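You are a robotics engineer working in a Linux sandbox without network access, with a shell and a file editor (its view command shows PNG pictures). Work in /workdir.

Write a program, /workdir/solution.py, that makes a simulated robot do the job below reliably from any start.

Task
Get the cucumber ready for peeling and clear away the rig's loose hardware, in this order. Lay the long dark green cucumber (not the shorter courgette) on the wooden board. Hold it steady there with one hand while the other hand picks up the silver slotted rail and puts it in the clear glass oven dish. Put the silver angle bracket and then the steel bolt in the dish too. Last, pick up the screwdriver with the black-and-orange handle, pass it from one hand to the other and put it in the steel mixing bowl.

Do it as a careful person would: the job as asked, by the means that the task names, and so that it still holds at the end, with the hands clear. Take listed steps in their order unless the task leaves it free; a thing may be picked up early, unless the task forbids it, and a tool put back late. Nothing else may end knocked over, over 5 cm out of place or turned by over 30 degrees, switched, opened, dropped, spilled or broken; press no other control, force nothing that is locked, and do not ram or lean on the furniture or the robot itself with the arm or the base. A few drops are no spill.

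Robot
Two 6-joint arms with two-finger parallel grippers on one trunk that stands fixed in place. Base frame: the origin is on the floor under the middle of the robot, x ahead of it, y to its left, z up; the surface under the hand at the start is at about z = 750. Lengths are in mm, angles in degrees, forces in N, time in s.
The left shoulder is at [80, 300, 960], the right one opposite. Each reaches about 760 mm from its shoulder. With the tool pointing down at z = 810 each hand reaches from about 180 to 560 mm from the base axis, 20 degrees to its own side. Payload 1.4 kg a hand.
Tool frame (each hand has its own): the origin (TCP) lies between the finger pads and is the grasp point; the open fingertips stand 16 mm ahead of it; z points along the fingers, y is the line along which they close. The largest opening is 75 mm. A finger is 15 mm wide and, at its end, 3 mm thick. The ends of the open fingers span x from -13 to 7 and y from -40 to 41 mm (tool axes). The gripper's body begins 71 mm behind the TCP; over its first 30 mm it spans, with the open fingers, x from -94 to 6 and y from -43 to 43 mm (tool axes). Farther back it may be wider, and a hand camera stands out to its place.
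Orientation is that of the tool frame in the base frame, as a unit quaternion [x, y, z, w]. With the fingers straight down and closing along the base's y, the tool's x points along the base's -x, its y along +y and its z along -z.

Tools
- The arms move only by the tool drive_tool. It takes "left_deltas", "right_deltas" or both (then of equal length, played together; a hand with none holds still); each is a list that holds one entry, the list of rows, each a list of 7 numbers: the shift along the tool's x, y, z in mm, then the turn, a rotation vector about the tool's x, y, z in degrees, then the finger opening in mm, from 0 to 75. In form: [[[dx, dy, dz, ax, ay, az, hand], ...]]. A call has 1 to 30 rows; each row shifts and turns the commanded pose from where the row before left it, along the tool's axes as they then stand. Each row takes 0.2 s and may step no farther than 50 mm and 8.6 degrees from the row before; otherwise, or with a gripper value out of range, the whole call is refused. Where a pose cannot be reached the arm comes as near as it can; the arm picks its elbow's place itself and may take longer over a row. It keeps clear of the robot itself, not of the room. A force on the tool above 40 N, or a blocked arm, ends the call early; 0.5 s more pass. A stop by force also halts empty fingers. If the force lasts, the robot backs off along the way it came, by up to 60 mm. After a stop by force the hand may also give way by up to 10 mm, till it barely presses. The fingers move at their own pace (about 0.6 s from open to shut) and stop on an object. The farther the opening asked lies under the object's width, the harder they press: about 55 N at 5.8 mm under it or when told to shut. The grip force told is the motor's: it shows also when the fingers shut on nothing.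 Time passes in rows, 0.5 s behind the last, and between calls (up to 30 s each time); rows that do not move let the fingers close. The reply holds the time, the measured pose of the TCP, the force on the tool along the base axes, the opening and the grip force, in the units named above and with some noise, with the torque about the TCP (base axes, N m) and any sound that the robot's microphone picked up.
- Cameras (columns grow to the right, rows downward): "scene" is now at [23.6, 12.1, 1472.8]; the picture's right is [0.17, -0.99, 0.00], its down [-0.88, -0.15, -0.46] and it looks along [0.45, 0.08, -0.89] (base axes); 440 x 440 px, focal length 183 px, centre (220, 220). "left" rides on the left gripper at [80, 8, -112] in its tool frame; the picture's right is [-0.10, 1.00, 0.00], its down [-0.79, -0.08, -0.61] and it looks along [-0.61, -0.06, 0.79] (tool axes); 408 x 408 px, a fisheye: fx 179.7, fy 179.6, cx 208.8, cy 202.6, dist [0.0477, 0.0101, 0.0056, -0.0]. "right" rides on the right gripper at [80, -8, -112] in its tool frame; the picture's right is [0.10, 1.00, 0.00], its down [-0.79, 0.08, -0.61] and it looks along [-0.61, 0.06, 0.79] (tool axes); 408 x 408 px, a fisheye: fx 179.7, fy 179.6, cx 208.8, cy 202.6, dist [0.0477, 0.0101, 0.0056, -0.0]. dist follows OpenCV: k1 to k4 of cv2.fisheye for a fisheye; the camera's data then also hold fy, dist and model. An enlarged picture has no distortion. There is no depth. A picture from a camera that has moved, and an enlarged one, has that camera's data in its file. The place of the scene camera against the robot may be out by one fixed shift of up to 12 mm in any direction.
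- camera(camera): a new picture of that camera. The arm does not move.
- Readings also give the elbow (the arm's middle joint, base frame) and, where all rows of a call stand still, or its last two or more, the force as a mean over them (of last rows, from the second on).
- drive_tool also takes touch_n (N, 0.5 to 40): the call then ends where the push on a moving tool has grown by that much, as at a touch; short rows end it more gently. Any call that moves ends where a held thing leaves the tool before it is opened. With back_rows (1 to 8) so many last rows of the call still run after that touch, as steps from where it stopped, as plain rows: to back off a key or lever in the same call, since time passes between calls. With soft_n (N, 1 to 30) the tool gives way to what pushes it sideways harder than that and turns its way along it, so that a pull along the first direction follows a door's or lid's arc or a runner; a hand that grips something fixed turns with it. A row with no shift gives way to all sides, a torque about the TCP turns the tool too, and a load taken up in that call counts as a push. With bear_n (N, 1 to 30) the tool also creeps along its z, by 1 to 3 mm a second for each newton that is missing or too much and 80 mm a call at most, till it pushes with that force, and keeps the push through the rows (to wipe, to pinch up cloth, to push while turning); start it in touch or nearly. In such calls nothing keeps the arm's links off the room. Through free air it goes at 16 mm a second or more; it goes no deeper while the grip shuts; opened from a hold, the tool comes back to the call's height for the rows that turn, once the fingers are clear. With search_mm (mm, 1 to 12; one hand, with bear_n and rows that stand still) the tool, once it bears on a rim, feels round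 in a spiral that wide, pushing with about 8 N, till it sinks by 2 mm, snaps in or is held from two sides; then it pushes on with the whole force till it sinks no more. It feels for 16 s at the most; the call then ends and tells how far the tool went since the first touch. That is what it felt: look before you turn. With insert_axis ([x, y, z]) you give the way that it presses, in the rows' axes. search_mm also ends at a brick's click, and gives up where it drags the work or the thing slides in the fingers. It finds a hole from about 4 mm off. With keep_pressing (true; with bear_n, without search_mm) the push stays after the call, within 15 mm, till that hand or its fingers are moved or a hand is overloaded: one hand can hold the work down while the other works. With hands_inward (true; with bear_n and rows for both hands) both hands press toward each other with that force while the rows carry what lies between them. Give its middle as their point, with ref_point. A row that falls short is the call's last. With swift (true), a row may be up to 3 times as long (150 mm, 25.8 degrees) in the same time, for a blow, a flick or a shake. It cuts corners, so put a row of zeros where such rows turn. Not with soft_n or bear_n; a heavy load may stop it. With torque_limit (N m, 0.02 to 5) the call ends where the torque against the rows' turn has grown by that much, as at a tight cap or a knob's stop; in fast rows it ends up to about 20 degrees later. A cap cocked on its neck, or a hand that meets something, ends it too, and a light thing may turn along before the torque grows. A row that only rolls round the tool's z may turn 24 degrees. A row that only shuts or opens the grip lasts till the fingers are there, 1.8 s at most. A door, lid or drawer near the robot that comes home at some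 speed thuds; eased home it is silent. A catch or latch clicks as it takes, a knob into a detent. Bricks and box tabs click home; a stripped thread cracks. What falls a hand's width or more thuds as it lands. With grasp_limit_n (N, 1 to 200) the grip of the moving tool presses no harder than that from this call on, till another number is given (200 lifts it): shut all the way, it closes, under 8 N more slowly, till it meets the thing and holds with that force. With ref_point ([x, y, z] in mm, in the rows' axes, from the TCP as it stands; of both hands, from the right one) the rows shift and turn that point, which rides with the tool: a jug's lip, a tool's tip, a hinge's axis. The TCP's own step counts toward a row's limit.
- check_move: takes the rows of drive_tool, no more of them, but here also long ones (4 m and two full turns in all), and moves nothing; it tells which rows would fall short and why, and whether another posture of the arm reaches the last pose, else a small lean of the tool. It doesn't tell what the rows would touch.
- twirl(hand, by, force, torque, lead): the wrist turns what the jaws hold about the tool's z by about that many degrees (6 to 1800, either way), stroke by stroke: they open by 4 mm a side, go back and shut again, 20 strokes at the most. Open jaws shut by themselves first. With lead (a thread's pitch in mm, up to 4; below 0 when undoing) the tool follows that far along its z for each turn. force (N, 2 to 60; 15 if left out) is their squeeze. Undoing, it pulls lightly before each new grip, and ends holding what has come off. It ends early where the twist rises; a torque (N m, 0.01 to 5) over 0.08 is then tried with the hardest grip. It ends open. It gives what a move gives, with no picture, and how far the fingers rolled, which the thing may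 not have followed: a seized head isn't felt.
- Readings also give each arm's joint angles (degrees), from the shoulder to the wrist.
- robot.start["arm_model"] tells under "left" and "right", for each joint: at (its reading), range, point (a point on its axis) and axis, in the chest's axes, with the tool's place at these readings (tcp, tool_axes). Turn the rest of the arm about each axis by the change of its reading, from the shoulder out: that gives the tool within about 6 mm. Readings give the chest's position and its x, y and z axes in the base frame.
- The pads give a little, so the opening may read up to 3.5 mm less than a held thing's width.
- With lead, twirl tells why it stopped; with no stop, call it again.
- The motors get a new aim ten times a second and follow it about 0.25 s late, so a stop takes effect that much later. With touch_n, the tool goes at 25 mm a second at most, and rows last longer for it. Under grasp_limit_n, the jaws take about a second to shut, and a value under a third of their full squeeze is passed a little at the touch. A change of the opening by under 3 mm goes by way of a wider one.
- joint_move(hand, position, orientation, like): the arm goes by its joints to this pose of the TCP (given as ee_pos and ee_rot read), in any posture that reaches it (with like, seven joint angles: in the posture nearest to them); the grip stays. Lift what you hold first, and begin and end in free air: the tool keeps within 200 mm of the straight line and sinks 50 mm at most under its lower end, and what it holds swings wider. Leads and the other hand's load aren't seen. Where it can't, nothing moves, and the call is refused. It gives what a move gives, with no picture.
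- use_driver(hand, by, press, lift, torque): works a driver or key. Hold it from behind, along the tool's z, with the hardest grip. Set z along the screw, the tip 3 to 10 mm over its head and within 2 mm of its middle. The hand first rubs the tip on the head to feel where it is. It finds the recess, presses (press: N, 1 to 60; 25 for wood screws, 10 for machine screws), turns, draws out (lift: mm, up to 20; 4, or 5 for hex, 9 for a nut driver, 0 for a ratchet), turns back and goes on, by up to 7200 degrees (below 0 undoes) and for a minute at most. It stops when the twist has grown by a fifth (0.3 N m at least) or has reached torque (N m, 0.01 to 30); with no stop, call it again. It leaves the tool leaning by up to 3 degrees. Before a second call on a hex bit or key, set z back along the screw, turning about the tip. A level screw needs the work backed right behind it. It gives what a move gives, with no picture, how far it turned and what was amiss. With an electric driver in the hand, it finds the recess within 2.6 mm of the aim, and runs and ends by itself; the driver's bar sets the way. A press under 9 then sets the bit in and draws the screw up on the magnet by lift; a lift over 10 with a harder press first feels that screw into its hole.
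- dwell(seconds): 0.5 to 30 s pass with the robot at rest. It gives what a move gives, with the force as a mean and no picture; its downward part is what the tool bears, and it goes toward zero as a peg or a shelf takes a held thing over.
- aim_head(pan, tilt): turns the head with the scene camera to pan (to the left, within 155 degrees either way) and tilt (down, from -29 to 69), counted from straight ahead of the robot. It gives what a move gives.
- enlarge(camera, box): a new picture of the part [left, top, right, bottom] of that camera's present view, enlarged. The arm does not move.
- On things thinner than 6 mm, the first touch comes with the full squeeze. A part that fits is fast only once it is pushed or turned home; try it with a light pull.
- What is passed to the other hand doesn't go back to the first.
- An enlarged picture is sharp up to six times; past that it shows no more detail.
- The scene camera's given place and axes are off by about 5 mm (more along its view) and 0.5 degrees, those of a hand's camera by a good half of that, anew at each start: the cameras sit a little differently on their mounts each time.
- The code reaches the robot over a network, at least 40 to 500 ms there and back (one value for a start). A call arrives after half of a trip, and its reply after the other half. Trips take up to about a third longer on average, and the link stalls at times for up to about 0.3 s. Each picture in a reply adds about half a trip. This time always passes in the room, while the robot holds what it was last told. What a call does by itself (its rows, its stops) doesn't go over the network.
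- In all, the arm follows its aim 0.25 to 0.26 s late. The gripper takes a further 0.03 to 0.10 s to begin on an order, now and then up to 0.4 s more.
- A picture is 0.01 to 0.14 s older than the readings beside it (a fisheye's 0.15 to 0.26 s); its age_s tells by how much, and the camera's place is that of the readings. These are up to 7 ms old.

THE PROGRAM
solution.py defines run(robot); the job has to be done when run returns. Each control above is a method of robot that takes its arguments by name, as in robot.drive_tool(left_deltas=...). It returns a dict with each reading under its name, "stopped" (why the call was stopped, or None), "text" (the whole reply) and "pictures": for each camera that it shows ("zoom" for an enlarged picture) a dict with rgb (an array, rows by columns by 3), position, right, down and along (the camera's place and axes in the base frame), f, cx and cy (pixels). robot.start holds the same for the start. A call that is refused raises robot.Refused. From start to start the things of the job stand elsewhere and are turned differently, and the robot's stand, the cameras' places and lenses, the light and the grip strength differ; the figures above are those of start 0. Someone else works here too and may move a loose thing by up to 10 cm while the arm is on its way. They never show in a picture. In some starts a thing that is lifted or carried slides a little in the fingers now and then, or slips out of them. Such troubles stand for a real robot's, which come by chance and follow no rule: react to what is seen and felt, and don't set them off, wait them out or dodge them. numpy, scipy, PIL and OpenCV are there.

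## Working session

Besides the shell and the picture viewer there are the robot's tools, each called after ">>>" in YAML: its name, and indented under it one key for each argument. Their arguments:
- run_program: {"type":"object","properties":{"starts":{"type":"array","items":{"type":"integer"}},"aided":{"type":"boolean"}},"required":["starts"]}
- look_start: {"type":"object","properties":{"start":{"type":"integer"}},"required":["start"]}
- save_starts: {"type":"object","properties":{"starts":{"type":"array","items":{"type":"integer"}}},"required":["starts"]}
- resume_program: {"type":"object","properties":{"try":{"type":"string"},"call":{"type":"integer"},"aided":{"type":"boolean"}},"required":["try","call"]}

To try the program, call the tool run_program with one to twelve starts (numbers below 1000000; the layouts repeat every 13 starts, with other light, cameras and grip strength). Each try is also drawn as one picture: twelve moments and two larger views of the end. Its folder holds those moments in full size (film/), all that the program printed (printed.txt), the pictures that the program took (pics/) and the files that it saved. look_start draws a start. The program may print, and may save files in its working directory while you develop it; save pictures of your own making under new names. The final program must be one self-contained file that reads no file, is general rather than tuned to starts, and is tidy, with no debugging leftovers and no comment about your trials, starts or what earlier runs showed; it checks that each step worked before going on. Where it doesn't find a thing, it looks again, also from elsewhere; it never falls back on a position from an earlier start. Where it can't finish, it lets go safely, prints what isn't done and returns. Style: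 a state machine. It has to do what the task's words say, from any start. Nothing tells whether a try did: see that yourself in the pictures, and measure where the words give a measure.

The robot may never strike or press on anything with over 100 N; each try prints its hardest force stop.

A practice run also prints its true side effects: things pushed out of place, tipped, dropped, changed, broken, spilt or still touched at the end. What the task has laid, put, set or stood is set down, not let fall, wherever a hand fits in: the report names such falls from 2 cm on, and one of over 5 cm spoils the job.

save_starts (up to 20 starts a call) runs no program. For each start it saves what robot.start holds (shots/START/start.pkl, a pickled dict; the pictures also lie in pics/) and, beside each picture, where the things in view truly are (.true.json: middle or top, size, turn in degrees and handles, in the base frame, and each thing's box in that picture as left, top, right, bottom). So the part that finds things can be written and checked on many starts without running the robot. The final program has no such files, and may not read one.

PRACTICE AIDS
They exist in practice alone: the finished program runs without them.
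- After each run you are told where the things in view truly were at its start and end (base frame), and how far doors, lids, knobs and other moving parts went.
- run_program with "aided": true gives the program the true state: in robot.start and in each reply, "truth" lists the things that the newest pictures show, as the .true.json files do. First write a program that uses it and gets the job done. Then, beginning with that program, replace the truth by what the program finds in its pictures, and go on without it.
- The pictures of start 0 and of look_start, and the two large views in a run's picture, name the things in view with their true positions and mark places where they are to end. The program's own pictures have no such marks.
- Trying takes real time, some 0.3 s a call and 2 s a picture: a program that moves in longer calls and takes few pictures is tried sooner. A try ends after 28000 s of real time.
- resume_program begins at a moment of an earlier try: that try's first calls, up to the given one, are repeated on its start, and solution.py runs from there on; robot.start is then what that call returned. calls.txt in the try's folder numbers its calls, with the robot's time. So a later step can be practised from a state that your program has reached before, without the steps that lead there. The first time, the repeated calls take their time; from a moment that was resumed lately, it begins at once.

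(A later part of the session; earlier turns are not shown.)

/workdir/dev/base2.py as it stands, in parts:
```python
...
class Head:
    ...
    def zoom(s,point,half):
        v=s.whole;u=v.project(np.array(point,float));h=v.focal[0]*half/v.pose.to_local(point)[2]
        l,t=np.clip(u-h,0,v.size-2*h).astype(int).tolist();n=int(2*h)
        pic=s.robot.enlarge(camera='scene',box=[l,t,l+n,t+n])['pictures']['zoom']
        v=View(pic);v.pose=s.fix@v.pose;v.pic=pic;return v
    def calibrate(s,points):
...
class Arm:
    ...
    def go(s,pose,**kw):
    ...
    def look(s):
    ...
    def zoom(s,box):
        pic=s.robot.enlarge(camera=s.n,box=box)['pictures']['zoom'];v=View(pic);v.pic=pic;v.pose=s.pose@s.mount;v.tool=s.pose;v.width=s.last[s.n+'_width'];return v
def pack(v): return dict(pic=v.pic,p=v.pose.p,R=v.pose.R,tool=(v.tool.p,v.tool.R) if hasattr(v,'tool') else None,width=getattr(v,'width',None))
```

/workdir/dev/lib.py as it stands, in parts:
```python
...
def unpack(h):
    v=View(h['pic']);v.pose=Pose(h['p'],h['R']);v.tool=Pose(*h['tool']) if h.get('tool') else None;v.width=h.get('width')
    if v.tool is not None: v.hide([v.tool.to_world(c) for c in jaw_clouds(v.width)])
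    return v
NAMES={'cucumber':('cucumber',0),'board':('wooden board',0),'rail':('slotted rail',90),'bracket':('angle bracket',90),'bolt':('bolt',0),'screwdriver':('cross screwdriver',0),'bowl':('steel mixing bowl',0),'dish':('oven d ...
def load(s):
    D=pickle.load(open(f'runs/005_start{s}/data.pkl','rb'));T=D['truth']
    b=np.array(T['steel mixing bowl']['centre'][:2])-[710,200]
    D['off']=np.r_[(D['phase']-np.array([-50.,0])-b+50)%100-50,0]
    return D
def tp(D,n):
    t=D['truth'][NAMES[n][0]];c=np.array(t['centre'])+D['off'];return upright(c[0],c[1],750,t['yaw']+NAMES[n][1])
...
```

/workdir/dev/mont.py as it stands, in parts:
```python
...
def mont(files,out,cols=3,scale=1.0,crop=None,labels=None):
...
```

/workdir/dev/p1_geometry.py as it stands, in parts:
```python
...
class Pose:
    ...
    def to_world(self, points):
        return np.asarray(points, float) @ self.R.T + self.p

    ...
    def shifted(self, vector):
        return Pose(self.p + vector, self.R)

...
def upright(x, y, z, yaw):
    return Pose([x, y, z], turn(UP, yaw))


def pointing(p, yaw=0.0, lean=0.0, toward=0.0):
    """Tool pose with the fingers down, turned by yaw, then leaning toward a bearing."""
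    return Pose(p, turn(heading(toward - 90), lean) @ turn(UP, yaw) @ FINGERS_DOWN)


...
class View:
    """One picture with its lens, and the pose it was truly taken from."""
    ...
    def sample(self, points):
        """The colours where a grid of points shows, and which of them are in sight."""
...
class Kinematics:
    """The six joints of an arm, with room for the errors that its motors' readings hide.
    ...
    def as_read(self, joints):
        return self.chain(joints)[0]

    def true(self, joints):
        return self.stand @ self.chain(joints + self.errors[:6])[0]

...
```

```bash
cd /workdir && cat dev/lib.py dev/a5.py dev/base2.py dev/x3.py dev/mont.py
```

```text
import pickle,time,glob,os
_d=os.path.dirname(os.path.abspath(__file__))
for _f in sorted(glob.glob(_d+'/p[0-9]_*.py')): exec(compile(open(_f).read(),_f,'exec'))
from PIL import Image,ImageDraw
np.set_printoptions(precision=1,suppress=True,linewidth=200)
def unpack(h):
    v=View(h['pic']);v.pose=Pose(h['p'],h['R']);v.tool=Pose(*h['tool']) if h.get('tool') else None;v.width=h.get('width')
    if v.tool is not None: v.hide([v.tool.to_world(c) for c in jaw_clouds(v.width)])
    return v
NAMES={'cucumber':('cucumber',0),'board':('wooden board',0),'rail':('slotted rail',90),'bracket':('angle bracket',90),'bolt':('bolt',0),'screwdriver':('cross screwdriver',0),'bowl':('steel mixing bowl',0),'dish':('oven dish',0)}
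def load(s):
    D=pickle.load(open(f'runs/005_start{s}/data.pkl','rb'));T=D['truth']
    b=np.array(T['steel mixing bowl']['centre'][:2])-[710,200]
    D['off']=np.r_[(D['phase']-np.array([-50.,0])-b+50)%100-50,0]
    return D
def tp(D,n):
    t=D['truth'][NAMES[n][0]];c=np.array(t['centre'])+D['off'];return upright(c[0],c[1],750,t['yaw']+NAMES[n][1])
def err(D,t):
    if t is None: return '   NONE   '
    e=tp(D,t.shape.name).inverse()@t.pose;p=t.shape.period or 1e-9
    return f"{e.p[0]:.0f},{e.p[1]:.0f},{(bearing(e.R[:,0])+p/2)%p-p/2:.0f} m{t.match:.2f} v{t.visible:.1f}"
def draw(ch,things):
    im=np.clip(ch.image*(150/np.median(ch.image[ch.seen][:,0])),0,255).astype(np.uint8);im[~ch.seen]//=2
    for t in things:
        if t is not None:
            for c in t.clouds(): cv2.polylines(im,[cv2.convexHull(np.round(ch.pixels(c)).astype(np.int32))],True,(0,255,255),1)
    return Image.fromarray(im[::-1,::-1])
import sys; sys.path.insert(0,'dev')
from lib import *
from mont import mont
g=lambda p:750.
ims=[]
for s in (0,1,2,3,6,7,8,10):
    D=load(s);t0=time.time()
    vs=[unpack(t) for t in D['tiles']]
    tool=pointing([190,330,950]);
    for v in vs: v.hide(Thing(hand_shape(75),tool).clouds())
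    ch=Map(vs,(540,0),(400,620));found=[];out=f'{s} '
    for sh,c,r in [(BOARD,(400,0),400),(BOWL,(680,200),260),(DISH,(650,-250),260),(CUCUMBER,(400,200),500),(SCREWDRIVER,(400,-200),500),(RAIL,(400,-200),500),(BRACKET,(400,-200),500),(BOLT,(400,-200),500)]:
        t=locate(sh,[ch],[f for f in found if f and f.shape.name not in('board','dish')],g,np.array(c),r,.4);found.append(t);out+=f'{sh.name[:4]} {err(D,t)}|'
    print(out,round(time.time()-t0,1));out='    hand ';F={f.shape.name:f for f in found if f}
    if s==0: draw(ch,found).save('view/b.png')
    for h in D['hand']:
        n={v[0]:k for k,v in NAMES.items()}.get(h['tag'])
        if not n: continue
        sh=globals()[n.upper()];c=tp(D,n).p
        hc=Map([unpack(h['fish']),unpack(h['zoom'])],c,200)
        t=locate(sh,[hc],[f for k,f in F.items() if k not in('board','dish',n)],g,c,120,.4);out+=f'{n[:4]} {err(D,t)}|'
        if s in(0,2,7): ims.append(draw(hc,[t]))
    print(out)
mont(ims,'view/a.png',5,.75)
import pickle
LOG=open('log.txt','w')
np.set_printoptions(precision=1,suppress=True,linewidth=200)
def log(*a): print(*a,file=LOG,flush=True)
class Head:
    def __init__(s,robot):
        s.robot=robot;robot.aim_head(pan=0,tilt=60)
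        s.whole=View(robot.camera(camera='scene')['pictures']['scene']);s.fix=Pose();s.phase=None
    def zoom(s,point,half):
        v=s.whole;u=v.project(np.array(point,float));h=v.focal[0]*half/v.pose.to_local(point)[2]
        l,t=np.clip(u-h,0,v.size-2*h).astype(int).tolist();n=int(2*h)
        pic=s.robot.enlarge(camera='scene',box=[l,t,l+n,t+n])['pictures']['zoom']
        v=View(pic);v.pose=s.fix@v.pose;v.pic=pic;return v
    def calibrate(s,points):
        vs=[s.zoom(p,190) for p in points]
        marks=[np.concatenate(x) for x in zip(*[grid_marks(v,p,260) for v,p in zip(vs,points)])]
        pose=vs[0].pose;Q=pose.to_world(marks[0])
        phase=np.array([np.angle((marks[2]*np.exp(2j*np.pi*Q[:,a]/PITCH))[marks[1]==a].sum())*PITCH/2/np.pi for a in (0,1)])
        step,cov,good=fit_grid(marks,pose,Pose(),phase,spread_of(30,2))
        s.phase=phase-step[:2];step[:2]=0;s.fix=pose.nudged(step)@pose.inverse()
        for v in vs:v.pose=s.fix@v.pose
        log('scene',step[2],np.degrees(step[3:]),s.phase,good.mean())
        return vs
class Arm:
    def __init__(s,robot,name,head):
        s.robot=robot;s.n=name;s.head=head;st=robot.start
        s.k=Kinematics(st['arm_model'][name],st['chest position']);s.read(st);s.cmd=Pose(s.raw.p,s.raw.R);s.w=75.
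        s.cov=np.diag(np.r_[np.radians([.6,.6,.6,4,4,4]),12,12,8,np.radians([.8,.8,.8])]**2)
        s.mount=s.raw.inverse()@View(st['pictures'][name]).pose;s.aim=s.q.copy()
    def read(s,r):
        s.last=r;s.raw=Pose(r[s.n+'_ee_pos'],Rotation.from_quat(r[s.n+'_ee_rot']).as_matrix())
        s.q=np.radians(r[s.n+'_joint angles'])[Kinematics.JOINTS]
    @property
    def pose(s): return s.raw.nudged(s.k.as_read(s.q).step_to(s.k.true(s.q)))
    def send(s,poses,**kw):
        rows=[]
        for p in poses:
            d=s.cmd.inverse()@p;rows.append([*map(float,d.p),*map(float,np.degrees(rotvec(d.R))),float(s.w)]);s.cmd=p
        for i in range(0,len(rows),30):
            r=s.robot.drive_tool(**{s.n+'_deltas':[rows[i:i+30]]},**kw)
        s.read(r);return r
    def go(s,pose,**kw):
        q=s.k.solve(pose)
        if q is None: log('unreachable',pose.p);return
        n=1
        while True:
            ps=[s.cmd]+[s.k.as_read(s.aim+(q-s.aim)*t) for t in np.arange(1,n+1)/n]
            st=np.array([a.step_to(b) for a,b in zip(ps,ps[1:])])
            if np.linalg.norm(st[:,:3],axis=1).max()<35 and np.linalg.norm(st[:,3:],axis=1).max()<.13:break
            n+=1
        s.aim=q;r=s.send(ps[1:]+[ps[-1]],**kw);e=pose.step_to(s.pose)
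        log(s.n,'go',pose.p,np.degrees(q).round(),'err',e[:3],np.degrees(e[3:]),r['stopped'],r[s.n+'_force'],r['clock']);return r
    def look(s):
        pic=s.robot.camera(camera=s.n)['pictures'][s.n];v=View(pic);v.pic=pic
        s.cov=s.cov+np.diag(np.r_[np.zeros(6),.7,.7,.7,np.radians([.1,.1,.1])]**2)
        H=s.k.sensitivity(s.q);pose=s.pose;S=H@s.cov@H.T;step=np.zeros(6)
        for sc in ((20,14,9,6,4,2.5,1.5,1.5),(4,2.5,1.5,1.5)):
            v.pose=pose.nudged(step)@s.mount
            marks=grid_marks(v,v.pose.p+.4*(pose.p-v.pose.p),330)
            step,cov,good=fit_grid(marks,pose,s.mount,s.head.phase,spread_of(12,4),step,sc)
        n=min((good&(marks[1]==a)).sum() for a in (0,1))
        if n>35 and good.mean()>.5:
            G=s.cov@H.T@np.linalg.inv(S+cov+spread_of(.3,.08))
            s.k.set_errors(s.k.errors+G@step);s.cov=s.cov-G@H@s.cov
        log(s.n,'look',step[:3],np.degrees(step[3:]),n,(good.sum()/max(1,len(good))).round(2))
        v.pose=s.pose@s.mount;v.tool=s.pose;v.width=s.last[s.n+'_width'];return v
    def zoom(s,box):
        pic=s.robot.enlarge(camera=s.n,box=box)['pictures']['zoom'];v=View(pic);v.pic=pic;v.pose=s.pose@s.mount;v.tool=s.pose;v.width=s.last[s.n+'_width'];return v
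def pack(v): return dict(pic=v.pic,p=v.pose.p,R=v.pose.R,tool=(v.tool.p,v.tool.R) if hasattr(v,'tool') else None,width=getattr(v,'width',None))
def run(robot):
    T={t['name']:t for t in robot.start['truth']} if isinstance(robot.start['truth'],list) else {t['name']:t for t in robot.start['truth']['things']}
    H=Head(robot);L=Arm(robot,'left',H);R=Arm(robot,'right',H);D={'truth':T,'hand':[],'start':robot.start}
    R.go(pointing([230,-450,950]));L.go(pointing([190,330,950]))
    D['tiles']=[pack(v) for v in H.calibrate([[x,y,750] for x in (330,650) for y in (-320,0,320)])];D['phase']=H.phase
    def shot(A,p,tag):
        A.go(p);v=A.look();z=A.zoom([110,70,310,270]);t=A.zoom([140,130,280,270]) if tag=='home' else z
        D['hand'].append(dict(tag=tag,n=A.n,fish=pack(v),zoom=pack(z),tips=pack(t),q=A.q))
    def over(A,name,h,lean=15,back=0):
        c=np.array(T[name]['centre'],float);yaw=T[name]['yaw']+(90 if name in('slotted rail','angle bracket') else 0);yaw=(yaw+90)%180-90
        p=pointing(c+[0,0,h]-back*heading(yaw),yaw,lean,yaw)
        if A.k.solve(p) is None:p=pointing(p.p,yaw,30,0)
        shot(A,p,name)
    shot(R,pointing([330,-220,900]),'home')
    over(R,'slotted rail',75,30,55);over(R,'angle bracket',70);over(R,'bolt',75);over(R,'cross screwdriver',70)
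    c=np.array(T['oven dish']['centre']);shot(R,pointing(c+[-20,0,90],80,35,5),'dish')
    D['dish']=pack(H.zoom(c,230))
    R.go(pointing([400,-300,900]));R.go(pointing([230,-450,950]))
    shot(L,pointing([340,300,920]),'home');over(L,'cucumber',80)
    L.go(pointing([400,250,930]))
    c=np.array(T['steel mixing bowl']['centre']);shot(L,pointing(c+[-70,0,130],0,40,-5),'bowl')
    D['bowl']=pack(H.zoom(c,230))
    pickle.dump(D,open('data.pkl','wb'))
import sys
from PIL import Image, ImageDraw
def mont(files,out,cols=3,scale=1.0,crop=None,labels=None):
    ims=[Image.open(f).convert('RGB') if isinstance(f,str) else f for f in files]
    if crop: ims=[i.crop(crop) for i in ims]
    ims=[i.resize((int(i.width*scale),int(i.height*scale)),Image.LANCZOS) for i in ims]
    w=max(i.width for i in ims);h=max(i.height for i in ims)
    rows=(len(ims)+cols-1)//cols
    M=Image.new('RGB',(w*cols,h*rows))
    for k,i in enumerate(ims):
        M.paste(i,((k%cols)*w,(k//cols)*h))
        lab=labels[k] if labels else (files[k][-30:] if isinstance(files[k],str) else str(k))
        ImageDraw.Draw(M).text(((k%cols)*w+3,(k//cols)*h+3),lab,fill=(255,255,0))
    M.save(out)
if __name__=='__main__':
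    mont(sys.argv[4:],sys.argv[1],int(sys.argv[2]),float(sys.argv[3]))
```

```bash
cd /workdir && time python dev/a5.py; nproc
```

```text
0 boar 2,-1,0 m0.98 v1.0|bowl 2,1,0 m1.00 v0.9|dish 2,4,-1 m0.76 v1.0|cucu 381,-273,-39 m0.81 v0.8|scre -8,-1,-2 m0.74 v1.0|rail 2,0,0 m0.98 v1.0|brac -0,0,0 m0.96 v1.0|bolt -2,1,174 m0.55 v1.0| 2.9
    hand rail -0,1,0 m0.97 v0.9|brac 0,-0,0 m0.97 v0.8|bolt 0,-1,4 m0.67 v1.0|scre -11,-1,-1 m0.76 v1.0|cucu -30,1,-0 m0.87 v0.9|
1 boar 3,-0,0 m0.99 v1.0|bowl 1,-0,0 m1.00 v1.0|dish 0,4,0 m0.76 v1.0|cucu -1,-2,-2 m0.87 v0.8|scre -5,-1,-3 m0.71 v1.0|rail 1,-1,-0 m0.99 v1.0|brac -0,1,0 m0.93 v1.0|bolt 1,1,-2 m0.63 v1.0| 3.0
    hand rail 5,-1,-0 m0.92 v1.0|brac 1,-1,-0 m0.92 v1.0|bolt 2,1,-4 m0.70 v1.0|scre -11,-1,-1 m0.73 v1.0|cucu 1,-1,-0 m0.84 v0.9|
2 boar 3,-0,0 m0.98 v1.0|bowl 1,-0,0 m1.00 v1.0|dish 0,-5,1 m0.59 v1.0|cucu -243,-464,57 m0.77 v0.9|scre 2,-0,1 m0.68 v1.0|rail 2,-0,0 m0.98 v1.0|brac -0,-0,0 m0.95 v1.0|bolt -4,0,-171 m0.64 v1.0| 2.3
    hand rail 3,1,0 m0.90 v1.0|brac 0,-0,0 m0.96 v1.0|bolt -7,-1,-180 m0.61 v1.0|scre -0,1,-1 m0.69 v1.0|cucu 3,3,1 m0.85 v0.9|
3 boar -2,-0,0 m0.98 v1.0|bowl 1,0,0 m1.00 v1.0|dish -0,5,1 m0.60 v1.0|cucu 334,286,34 m0.75 v0.9|scre -7,0,-2 m0.74 v1.0|rail 1,-0,0 m0.99 v1.0|brac -0,-0,0 m0.96 v1.0|bolt 1,1,1 m0.64 v1.0| 2.5
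    hand rail 1,0,0 m0.94 v1.0|brac -0,-0,0 m0.92 v1.0|bolt 1,-1,4 m0.64 v1.0|scre -11,-1,-1 m0.71 v1.0|cucu -26,1,-0 m0.88 v0.9|
6 boar 1,2,0 m0.95 v1.0|bowl 1,-0,0 m1.00 v1.0|dish -6,6,1 m0.55 v1.0|cucu    NONE   |scre -8,-0,-2 m0.74 v1.0|rail 1,-0,0 m0.98 v1.0|brac 0,-0,0 m0.97 v1.0|bolt 1,0,0 m0.57 v1.0| 2.2
    hand rail 0,-0,0 m0.96 v0.9|brac -0,-1,0 m0.97 v0.8|bolt 2,-0,8 m0.55 v1.0|scre -11,0,0 m0.71 v1.0|cucu -29,2,0 m0.87 v0.9|
7 boar 3,-1,-0 m0.90 v1.0|bowl 1,1,0 m1.00 v1.0|dish -1,-4,-0 m0.64 v1.0|cucu 0,-4,-2 m0.89 v0.7|scre -7,-0,-3 m0.71 v1.0|rail 2,0,0 m0.95 v1.0|brac 0,0,0 m0.97 v1.0|bolt 1,0,0 m0.61 v1.0| 2.4
    hand rail -0,0,0 m0.96 v0.9|brac -0,-0,0 m0.97 v0.8|bolt 2,0,0 m0.64 v1.0|scre -12,-0,0 m0.71 v1.0|cucu 9,1,1 m0.86 v0.9|
8 boar 3,-1,-0 m0.96 v1.0|bowl 1,-0,0 m1.00 v1.0|dish -4,-16,1 m0.68 v1.0|cucu -2,1,-1 m0.84 v1.0|scre -183,-36,-101 m0.50 v0.7|rail 1,-0,0 m0.96 v1.0|brac -0,-0,0 m0.95 v1.0|bolt -3,1,172 m0.55 v1.0| 2.5
    hand rail 0,1,0 m0.95 v1.0|brac -0,-0,0 m0.95 v1.0|bolt 1,1,0 m0.60 v1.0|scre 1,1,1 m0.67 v1.0|cucu -35,1,1 m0.87 v0.8|
10 boar -3,0,-0 m0.98 v1.0|bowl 1,1,0 m1.00 v1.0|dish -1,6,2 m0.60 v1.0|cucu -2,-3,-2 m0.88 v0.4|scre 2,0,2 m0.65 v1.0|rail 2,0,0 m0.98 v1.0|brac 1,-0,0 m0.96 v1.0|bolt -5,0,-177 m0.60 v1.0| 2.4
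    hand rail 2,0,-0 m0.95 v0.9|brac -1,0,0 m0.96 v0.8|bolt -6,-1,-178 m0.60 v1.0|scre -0,1,-1 m0.68 v1.0|cucu 6,0,0 m0.87 v0.9|
2
real	0m30.381s
user	0m30.810s
sys	0m0.729s
```

View /workdir/view/a.png

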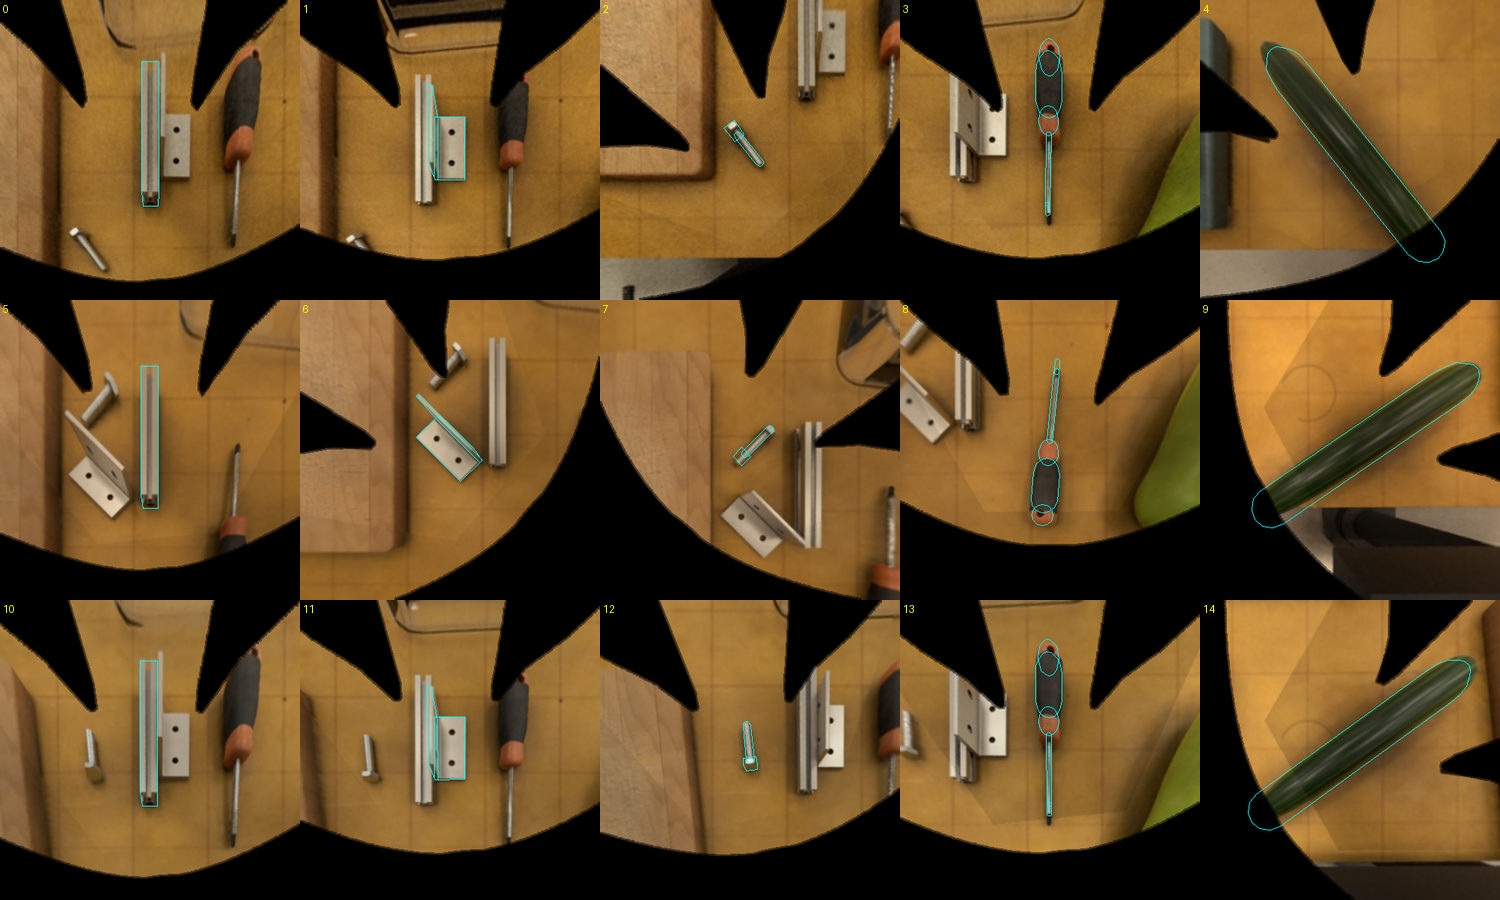

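View /workdir/view/b.png

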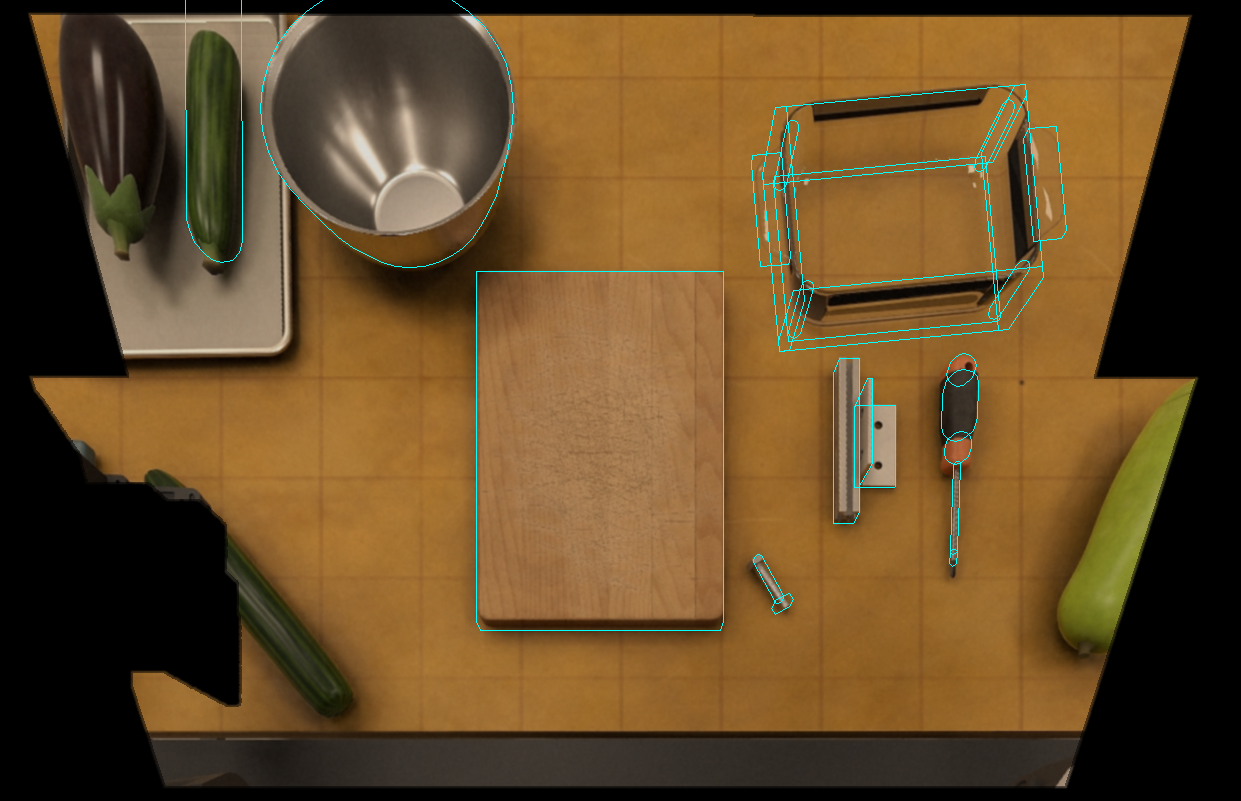

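```bash
cd /workdir && cat > dev/a6.py <<'E'
import sys; sys.path.insert(0,'dev')
from lib import *
from mont import mont
ims=[]
for s in (0,1,2,3,6,7,8,10):
    D=load(s)
    vs=[unpack(t) for t in D['tiles']]
    P=tp(D,'dish')
    # rectify on rim plane in dish frame
    x,y=np.meshgrid(np.arange(-170,170,.9),np.arange(-150,150,.9))
    if P.R[0,1]>0: P=P@upright(0,0,0,180)
    pts=P.to_world(np.stack([-x,y,np.full_like(x,60)],-1))
    im=np.zeros(pts.shape,np.float32)
    for v in vs:
        c,i=v.sample(pts);im[i]=c[i]
    im=np.clip(im*170/np.median(im[...,0]),0,255).astype(np.uint8)
    for X in (-140,-114,114,140): im[::6,int((X+170)/.9)]=(0,255,255)
    for Y in (-90,90): im[int((Y+150)/.9),::6]=(0,255,255)
    ims.append(Image.fromarray(im))
mont(ims,'view/a.png',4,1)
E
python dev/a6.py
```

```text
(no output)
```

View /workdir/view/a.png

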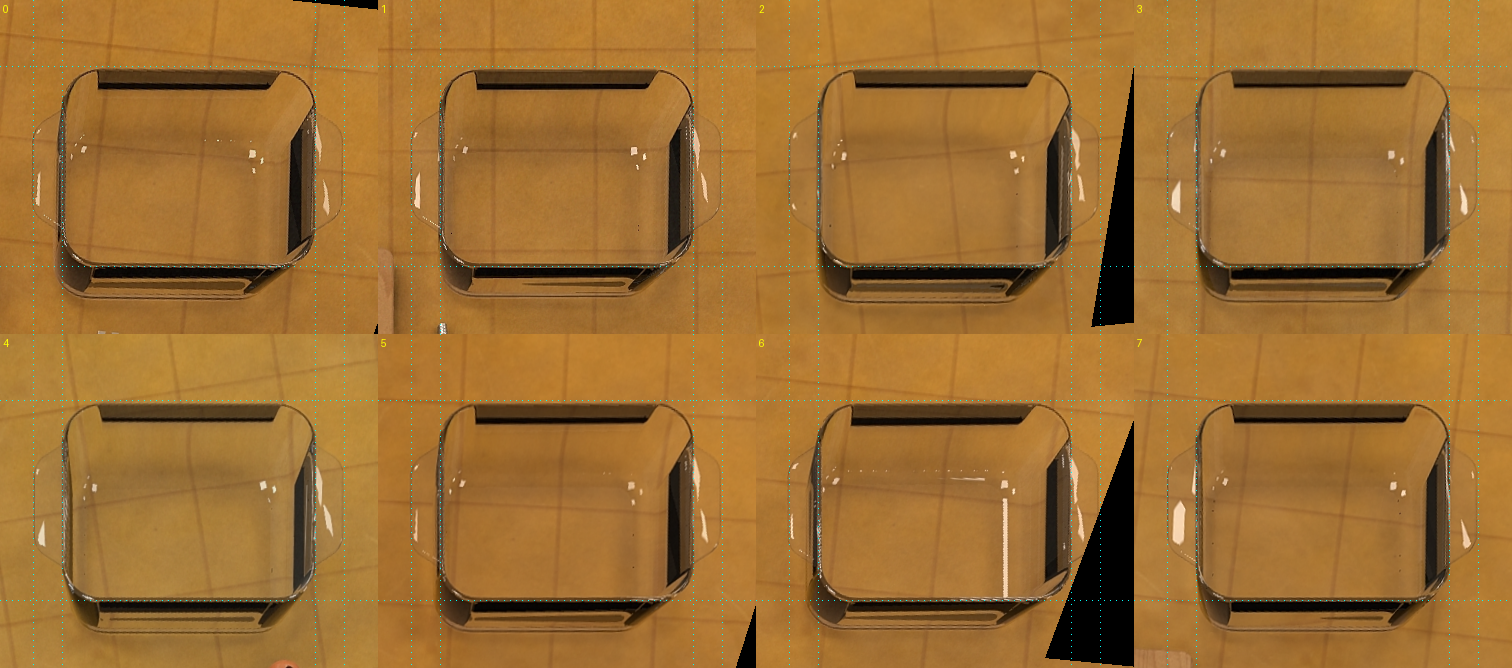

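```bash
cd /workdir && cat runs/005_start0/log.txt | cut -c1-200; cat > dev/a7.py <<'E'
import sys; sys.path.insert(0,'dev')
from lib import *
from mont import mont
ims=[]
D=load(0)
print({k:(v['size']) for k,v in D['truth'].items()})
k=Kinematics(D['start']['arm_model']['left'],D['start']['chest position']);print(np.degrees(k.limits).tolist(),k.points.tolist())
for n,z,hx,hy,st in (('screwdriver',15,125,30,.34),('cucumber',24,170,40,.46),('bolt',7,40,20,.22)):
  for s in (0,2,3,8):
    D=load(s)
    h=[h for h in D['hand'] if h['tag']==NAMES[n][0]][0]
    vs=[unpack(h['fish']),unpack(h['zoom'])]
    if n=='cucumber': 
        h=[h for h in D['hand'] if h['tag']=='home'][1];vs=[unpack(h['fish']),unpack(h['zoom'])]
    P=tp(D,n)
    x,y=np.meshgrid(np.arange(-hx,hx,st),np.arange(-hy,hy,st))
    pts=P.to_world(np.stack([x,-y,np.full_like(x,z)],-1))
    im=np.zeros(pts.shape,np.float32)
    for v in vs:
        c,i=v.sample(pts);im[i]=c[i]
    im=np.clip(im*1.3,0,255).astype(np.uint8)
    for X in range(-160,161,20):
        if abs(X)<hx: im[::6,int((X+hx)/st)]=(0,255,255) if X else (255,0,0)
    ims.append(Image.fromarray(im))
mont(ims,'view/a.png',2,1)
E
python dev/a7.py
```

```text
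right go [ 230. -450.  950.] [-35.  -2. 113.  69.  90. -35.] err [ 4.5 -1.4  1.2] [-0.3  0.2 -0.1] None [2.7, -1.0, 1.7] 4.2
left go [190. 330. 950.] [-10. -21. 129.  73.  90. -10.] err [ 3.   1.5 -0.3] [ 0.5 -0.3  0. ] None [2.7, -0.4, 1.4] 6.6
scene -0.8895623308841963 [0.1 0.3 0. ] [-37.7  -0.7] 0.8936899862825789
right go [ 330. -220.  900.] [ 14.  14. 107.  59.  90.  14.] err [-4.  -1.2  2.3] [0.5 0.5 0.2] None [-4.5, -1.0, -0.2] 12.3
right look [13.4 -0.4  1.3] [-1.4 -1.  -3.1] 148 0.78
right go [ 426. -222.  835.] [ 14.  14. 127.  10.  95.   9.] err [1.  1.8 2.8] [ 0.7 -0.2  0.1] None [-0.6, 0.1, 2.2] 15.4
right look [-3.   1.9  0.5] [0.4 0.2 0.4] 64 0.7
right go [ 480. -253.  840.] [ 6. 33. 94. 39. 90.  3.] err [-3.5 -1.2  0.5] [-0.2 -0.4 -0.1] None [-6.4, 0.2, -0.7] 17.7
right look [-0.4  1.1  2.4] [0.3 0.1 0.4] 93 0.74
right go [ 341. -147.  834.] [ 29.  14. 123.  28.  87.  -9.] err [-1.3 -2.1 -2.8] [-0.5  0.4 -0.5] None [3.5, 0.5, 0.1] 20.8
right look [ 2.5 -1.7 -1. ] [-0.7 -0.  -0.3] 85 0.74
right go [ 450. -330.  835.] [ -5.  27. 105.  34.  87.  -8.] err [-2.1 -0.5 -0.2] [-0.2 -0.4  0.2] None [-5.0, 1.3, -0.1] 24.2
right look [-0.6  0.2  0.6] [ 0.1 -0.2  0.2] 89 0.69
right go [ 660. -266.  870.] [  7.  49.  70.  27.  90. -76.] err [-3.  -0.9  3.9] [ 0.3  0.2 -0.2] None [-8.2, -2.3, -0.6] 28.5
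right look [-2.9 -0.7 -3.3] [-0.6  0.4 -0.1] 92 0.53
right go [ 400. -300.  900.] [-0. 25. 93. 62. 88. -3.] err [ 3.6 -0.1 -3.3] [-0.1  0.4  0.7] None [3.3, 0.6, 0.8] 33.3
right go [ 230. -450.  950.] [-36.  -4. 115.  69.  89. -39.] err [ 3.8 -2.6  0.4] [-0.3  0.  -0.3] None [2.8, -0.9, 1.3] 35.9
left go [340. 300. 920.] [  0.  13. 104.  63.  90.   0.] err [-3.8  1.4 -0.5] [ 0.2  0.  -0.1] None [-2.4, 0.7, 0.4] 37.9
left look [13.4 -2.2 -1.2] [ 2.5 -0.9 -0.7] 141 0.98
left go [330. 365. 854.] [-16.   3. 130.  34.  93.  23.] err [ 1.  -2.1 -1. ] [ 0.   0.4 -0.3] None [4.9, 2.2, -0.9] 41.3
left look [ 3.  -0.7 -0.3] [-0.5 -0.  -0.1] 90 0.92
left go [400. 250. 930.] [ 6. 24. 87. 70. 87.  7.] err [-0.9  0.5  2.8] [ 0.3 -0.2  0.3] None [-4.9, 0.5, -1.2] 44.4
left go [640. 200. 930.] [ 9. 44. 61. 35. 90.  9.] err [-3.4  3.   3. ] [ 0.1  0.2 -0.2] None [-6.5, 0.8, -1.4] 47.0
left look [-2.1  0.4 -1.5] [0.4 0.  0.3] 17 0.6Traceback (most recent call last):
  File "/workdir/dev/a7.py", line 6, in <module>
    print({k:(v['size']) for k,v in D['truth'].items()})
              ~^^^^^^^^
KeyError: 'size'
```

View /workdir/view/a.png

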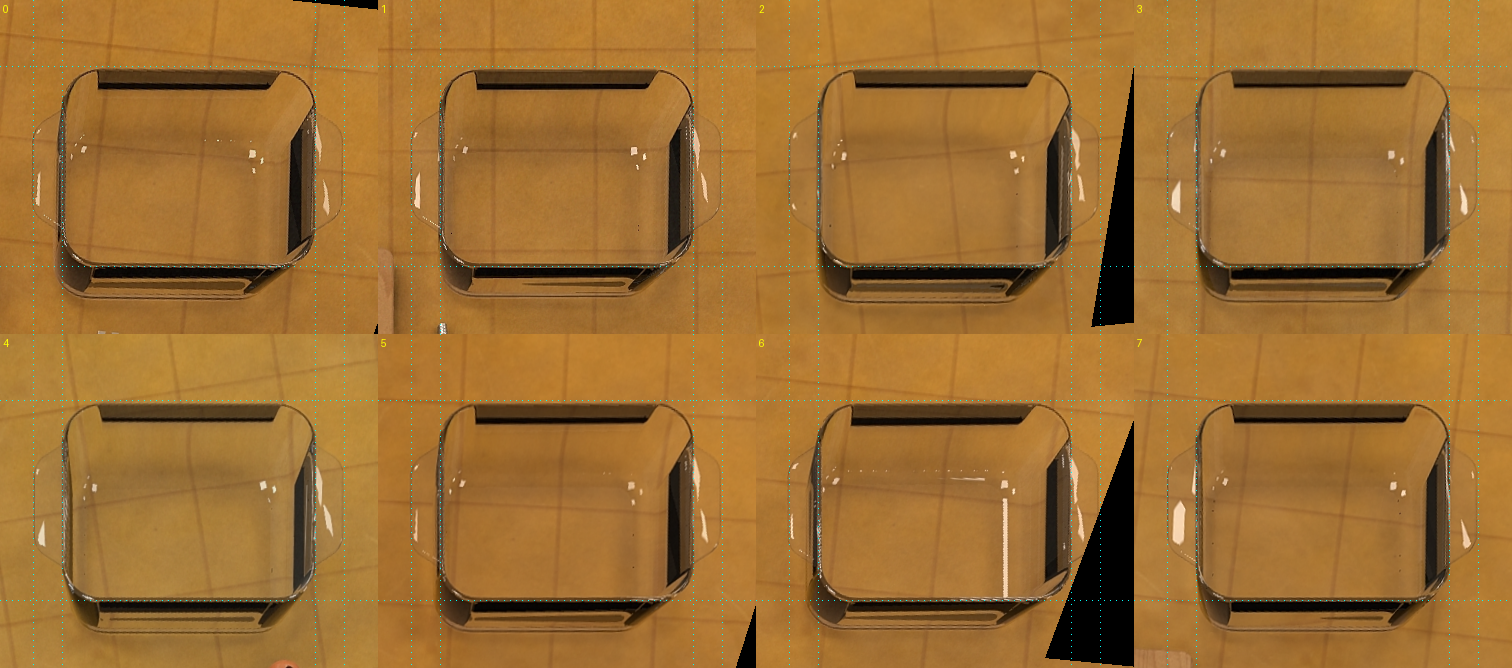

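```bash
cd /workdir && sed -i "s/print({k:(v\['size'\]) for k,v in D\['truth'\].items()})/print({k:v.get('size') for k,v in D['truth'].items()}); print(D['truth']['cucumber'])/" dev/a7.py && python dev/a7.py
```

```text
{'cucumber': [296.0, 47.0, 49.0], 'board': [313.0, 216.0], 'slotted rail': [20.0, 150.0, 20.0], 'oven dish': [280.0, 180.0, 60.0], 'angle bracket': [40.0, 80.0, 40.0], 'bolt': [58.0, 20.0, 17.0], 'cross screwdriver': [204.0, 34.0, 31.0], 'steel mixing bowl': [220.0, 217.0, 100.0], 'bottle gourd': [280.0, 104.0, 98.0], 'wooden board': [340.0, 240.0, 22.0], 'sizing gauge': [220.0, 250.0, 236.0], 'gauge plunger': None, 'produce tray': [360.0, 220.0, 18.0], 'courgette': [208.0, 46.0, 45.0], 'aubergine': [211.0, 80.0, 80.0]}
{'name': 'cucumber', 'centre': [330.0, 365.0, 774.0], 'size': [296.0, 47.0, 49.0], 'yaw': 39.0, 'tilt': 0, 'foot_top_z': [750.0, 799.0]}
[[-148.0, 173.0], [-88.0, 118.00000000000001], [2.0, 175.0], [-88.0, 88.0], [2.0, 178.0], [-118.00000000000001, 118.00000000000001]] [[60.0, 300.0, 919.1], [80.0, 299.8, 960.0], [198.7, 299.0, 1195.8], [440.9, 297.3, 1125.5], [480.4, 297.0, 1051.5], [440.9, 297.6, 1016.2]]
```

View /workdir/view/a.png

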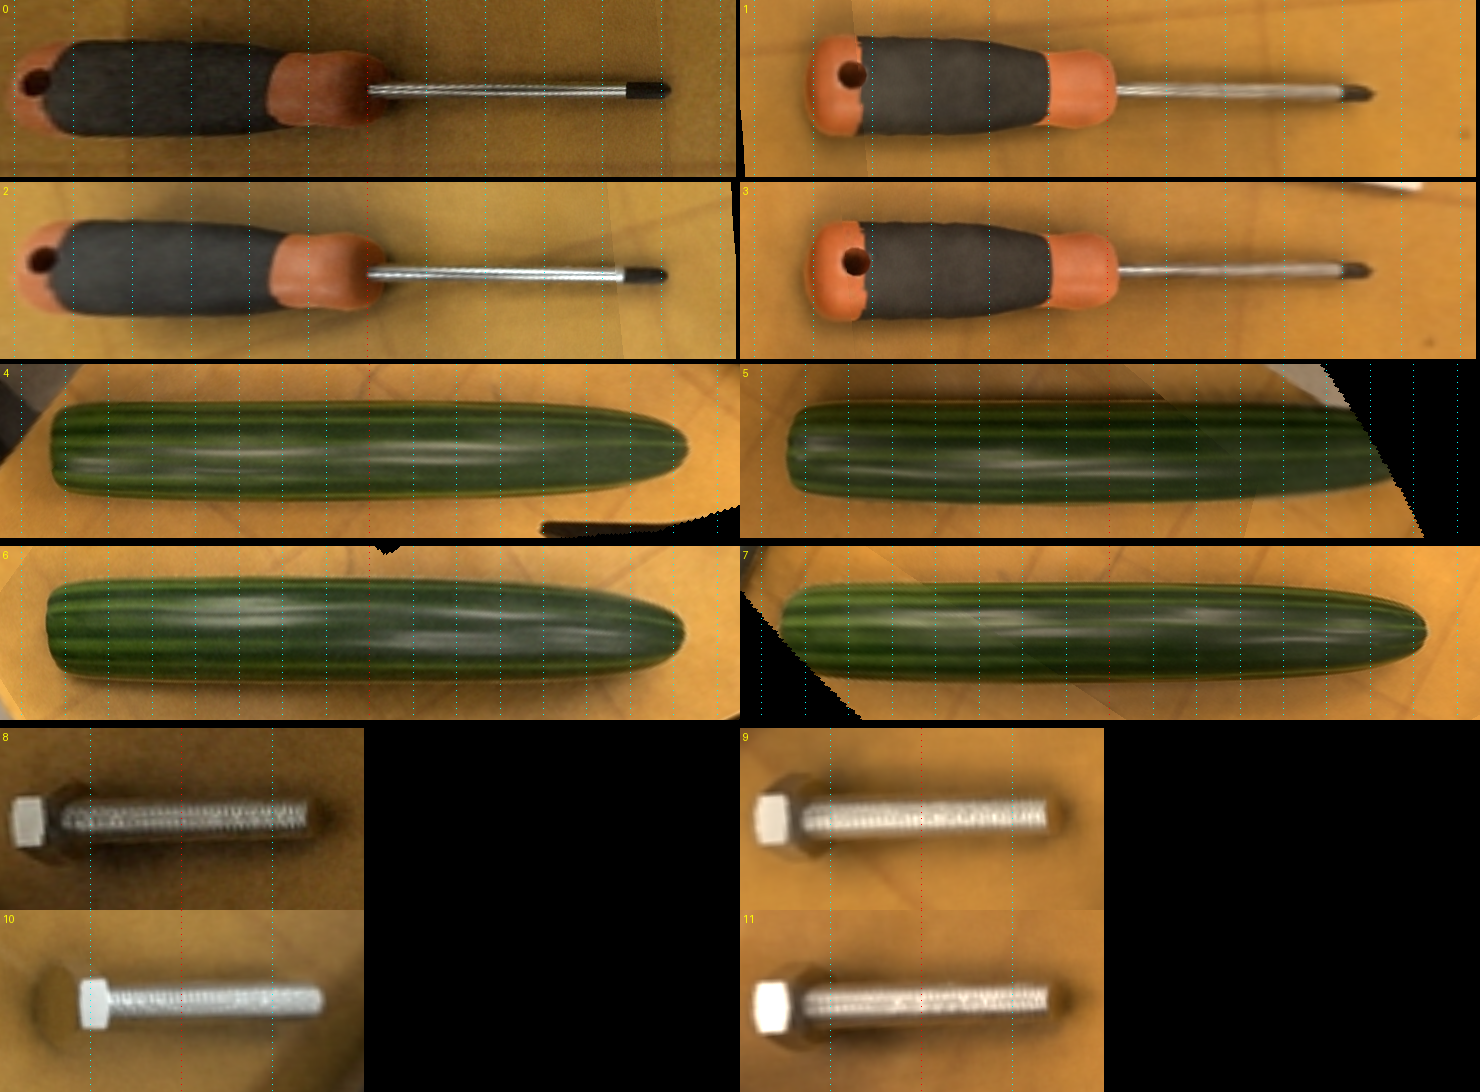

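```bash
cd /workdir && python - <<'E'
import json,glob
for s in range(13):
    T={}
    for f in glob.glob(f'shots/{s}/pics/*.true.json'):
        j=json.load(open(f)); j=j if isinstance(j,list) else j['things']
        for t in j: T.setdefault(t['name'],t)
    f=lambda n:(lambda t:f"{n[:4]} {t['centre'][0]:.0f},{t['centre'][1]:.0f},{t.get('yaw',0):.0f}")(T[n]) if n in T else n[:4]+' -'
    print(s,*[f(n) for n in('cucumber','wooden board','sizing gauge','slotted rail','angle bracket','bolt','cross screwdriver','oven dish','steel mixing bowl')],sep=' | ')
print(T['board'],T.get('gauge plunger'))
E
ls shots/0/pics
```

```text
0 | cucu 330,365,39 | wood 470,20,180 | sizi 350,630,90 | slot 481,-222,90 | angl 480,-253,90 | bolt 341,-147,-145 | cros 450,-330,-180 | oven 680,-266,96 | stee 710,200,90
1 | cucu 264,309,98 | wood 420,20,180 | sizi 300,630,90 | slot 353,-141,86 | angl 307,-214,-3 | bolt 497,-152,4 | cros 326,-327,-171 | oven 630,-250,90 | stee 660,200,90
2 | cucu 274,394,123 | wood 470,70,180 | sizi 350,680,90 | slot 481,-172,90 | angl 430,-107,-45 | bolt 532,-105,134 | cros 381,-275,-5 | oven 679,-318,-96 | stee 710,250,90
3 | cucu 361,343,-34 | wood 379,68,-13 | sizi 350,630,90 | slot 481,-222,90 | angl 523,-269,85 | bolt 422,-170,-51 | cros 340,-312,163 | oven 706,-195,92 | stee 710,200,90
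4 | cucu 264,308,96 | wood 470,-30,180 | sizi 350,580,90 | slot 481,-272,90 | angl 480,-303,90 | bolt 375,-209,-132 | cros 371,-365,-5 | oven 680,-300,90 | stee 710,150,90
5 | cucu 338,263,41 | wood 470,-30,180 | sizi 350,580,90 | slot 481,-272,90 | angl 500,-321,82 | bolt 422,-216,-15 | cros 450,-380,-180 | oven 664,-361,88 | stee 710,150,90
6 | cucu 302,461,-2 | wood 307,70,104 | sizi 300,680,90 | slot 431,-172,90 | angl 430,-203,90 | bolt 306,-169,-154 | cros 406,-280,168 | oven 637,-224,81 | stee 660,250,90
7 | cucu 298,344,125 | wood 324,35,-174 | sizi 300,630,90 | slot 431,-222,90 | angl 430,-253,90 | bolt 415,-150,6 | cros 400,-330,-180 | oven 653,-283,-87 | stee 660,200,90
8 | cucu 263,300,-62 | wood 344,-35,-179 | sizi 300,580,90 | slot 431,-272,90 | angl 416,-328,87 | bolt 309,-200,-154 | cros 339,-393,7 | oven 642,-325,-84 | stee 660,150,90
9 | cucu 370,312,130 | wood 470,20,180 | sizi 350,630,90 | slot 481,-222,90 | angl 480,-253,90 | bolt 455,-171,154 | cros 416,-335,-171 | oven 680,-250,90 | stee 710,200,90
10 | cucu 331,386,126 | wood 361,86,4 | sizi 300,680,90 | slot 431,-172,90 | angl 430,-203,90 | bolt 461,-103,158 | cros 433,-269,8 | oven 658,-120,97 | stee 660,250,90
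11 | cucu 346,302,97 | wood 420,-30,180 | sizi 300,580,90 | slot 431,-272,90 | angl 430,-303,90 | bolt 381,-190,-23 | cros 423,-368,-179 | oven 630,-300,90 | stee 660,150,90
12 | cucu 401,317,-102 | wood 420,20,180 | sizi 300,630,90 | slot 431,-222,90 | angl 430,-253,90 | bolt 297,-162,70 | cros 400,-330,-180 | oven 630,-250,90 | stee 660,200,90
{'name': 'board', 'top': [420.0, 20.0, 772.0], 'size': [313.0, 216.0], 'yaw': 180.0} {'name': 'gauge plunger', 'centre': [300.0, 630.0, 1057.0], 'handles': [[300.0, 630.0, 1144.0]], 'moves': 'slides', 'axis': [0.0, 0.0, -1.0], 'now': -0.0, 'shut_open': [0.0, 123.0], 'box': [0, 179, 42, 212]}
000_left.json
000_left.png
000_left.true.json
000_right.json
000_right.png
000_right.true.json
000_scene.json
000_scene.png
000_scene.true.json
```

```bash
cd /workdir && cat > dev/x4.py <<'E'
def run(robot):
    T={t['name']:t for t in robot.start['truth']} if isinstance(robot.start['truth'],list) else {t['name']:t for t in robot.start['truth']['things']}
    H=Head(robot);L=Arm(robot,'left',H);R=Arm(robot,'right',H);D={'truth':T,'hand':[],'start':robot.start}
    def scene(tag,pts):
        w=robot.camera(camera='scene')['pictures']['scene'];v=View(w);v.pose=H.fix@v.pose;v.pic=w
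        D[tag]=dict(views=[pack(v)]+[pack(H.zoom(p,h)) for p,h in pts],q=[L.q,R.q])
    R.go(pointing([230,-450,950]));L.go(pointing([300,320,960]))
    D['tiles']=[pack(v) for v in H.calibrate([[x,y,750] for x in (330,650) for y in (-320,0,320)])];D['phase']=H.phase
    scene('s1',[([330,600,850],260),([350,-500,750],200)])
    v=L.look();D['hand'].append(dict(tag='home',fish=pack(v),q=L.q))
    L.go(pointing([330,60,960]));scene('s2',[([330,600,850],260)])
    rng=np.random.default_rng(0);rec=[]
    for A,c in ((R,[400,-250,830]),(R,[640,-250,880])):
        p=pointing(c,0,10 if c[0]<500 else 40,0);A.go(p)
        for k in range(14):
            d=rng.normal(size=3)*[2,6,15][k%3];q0=A.q.copy();A.go(p.shifted(d));rec.append((q0,A.aim.copy(),A.q.copy(),A.cmd.p.copy(),A.raw.p.copy(),A.k.as_read(A.q).p))
    D['rec']=rec;D['err']=[L.k.errors,R.k.errors]
    pickle.dump(D,open('data.pkl','wb'))
E
cat dev/p1_geometry.py dev/p2_shapes.py dev/base2.py dev/x4.py > solution.py
```

```text
(no output)
```

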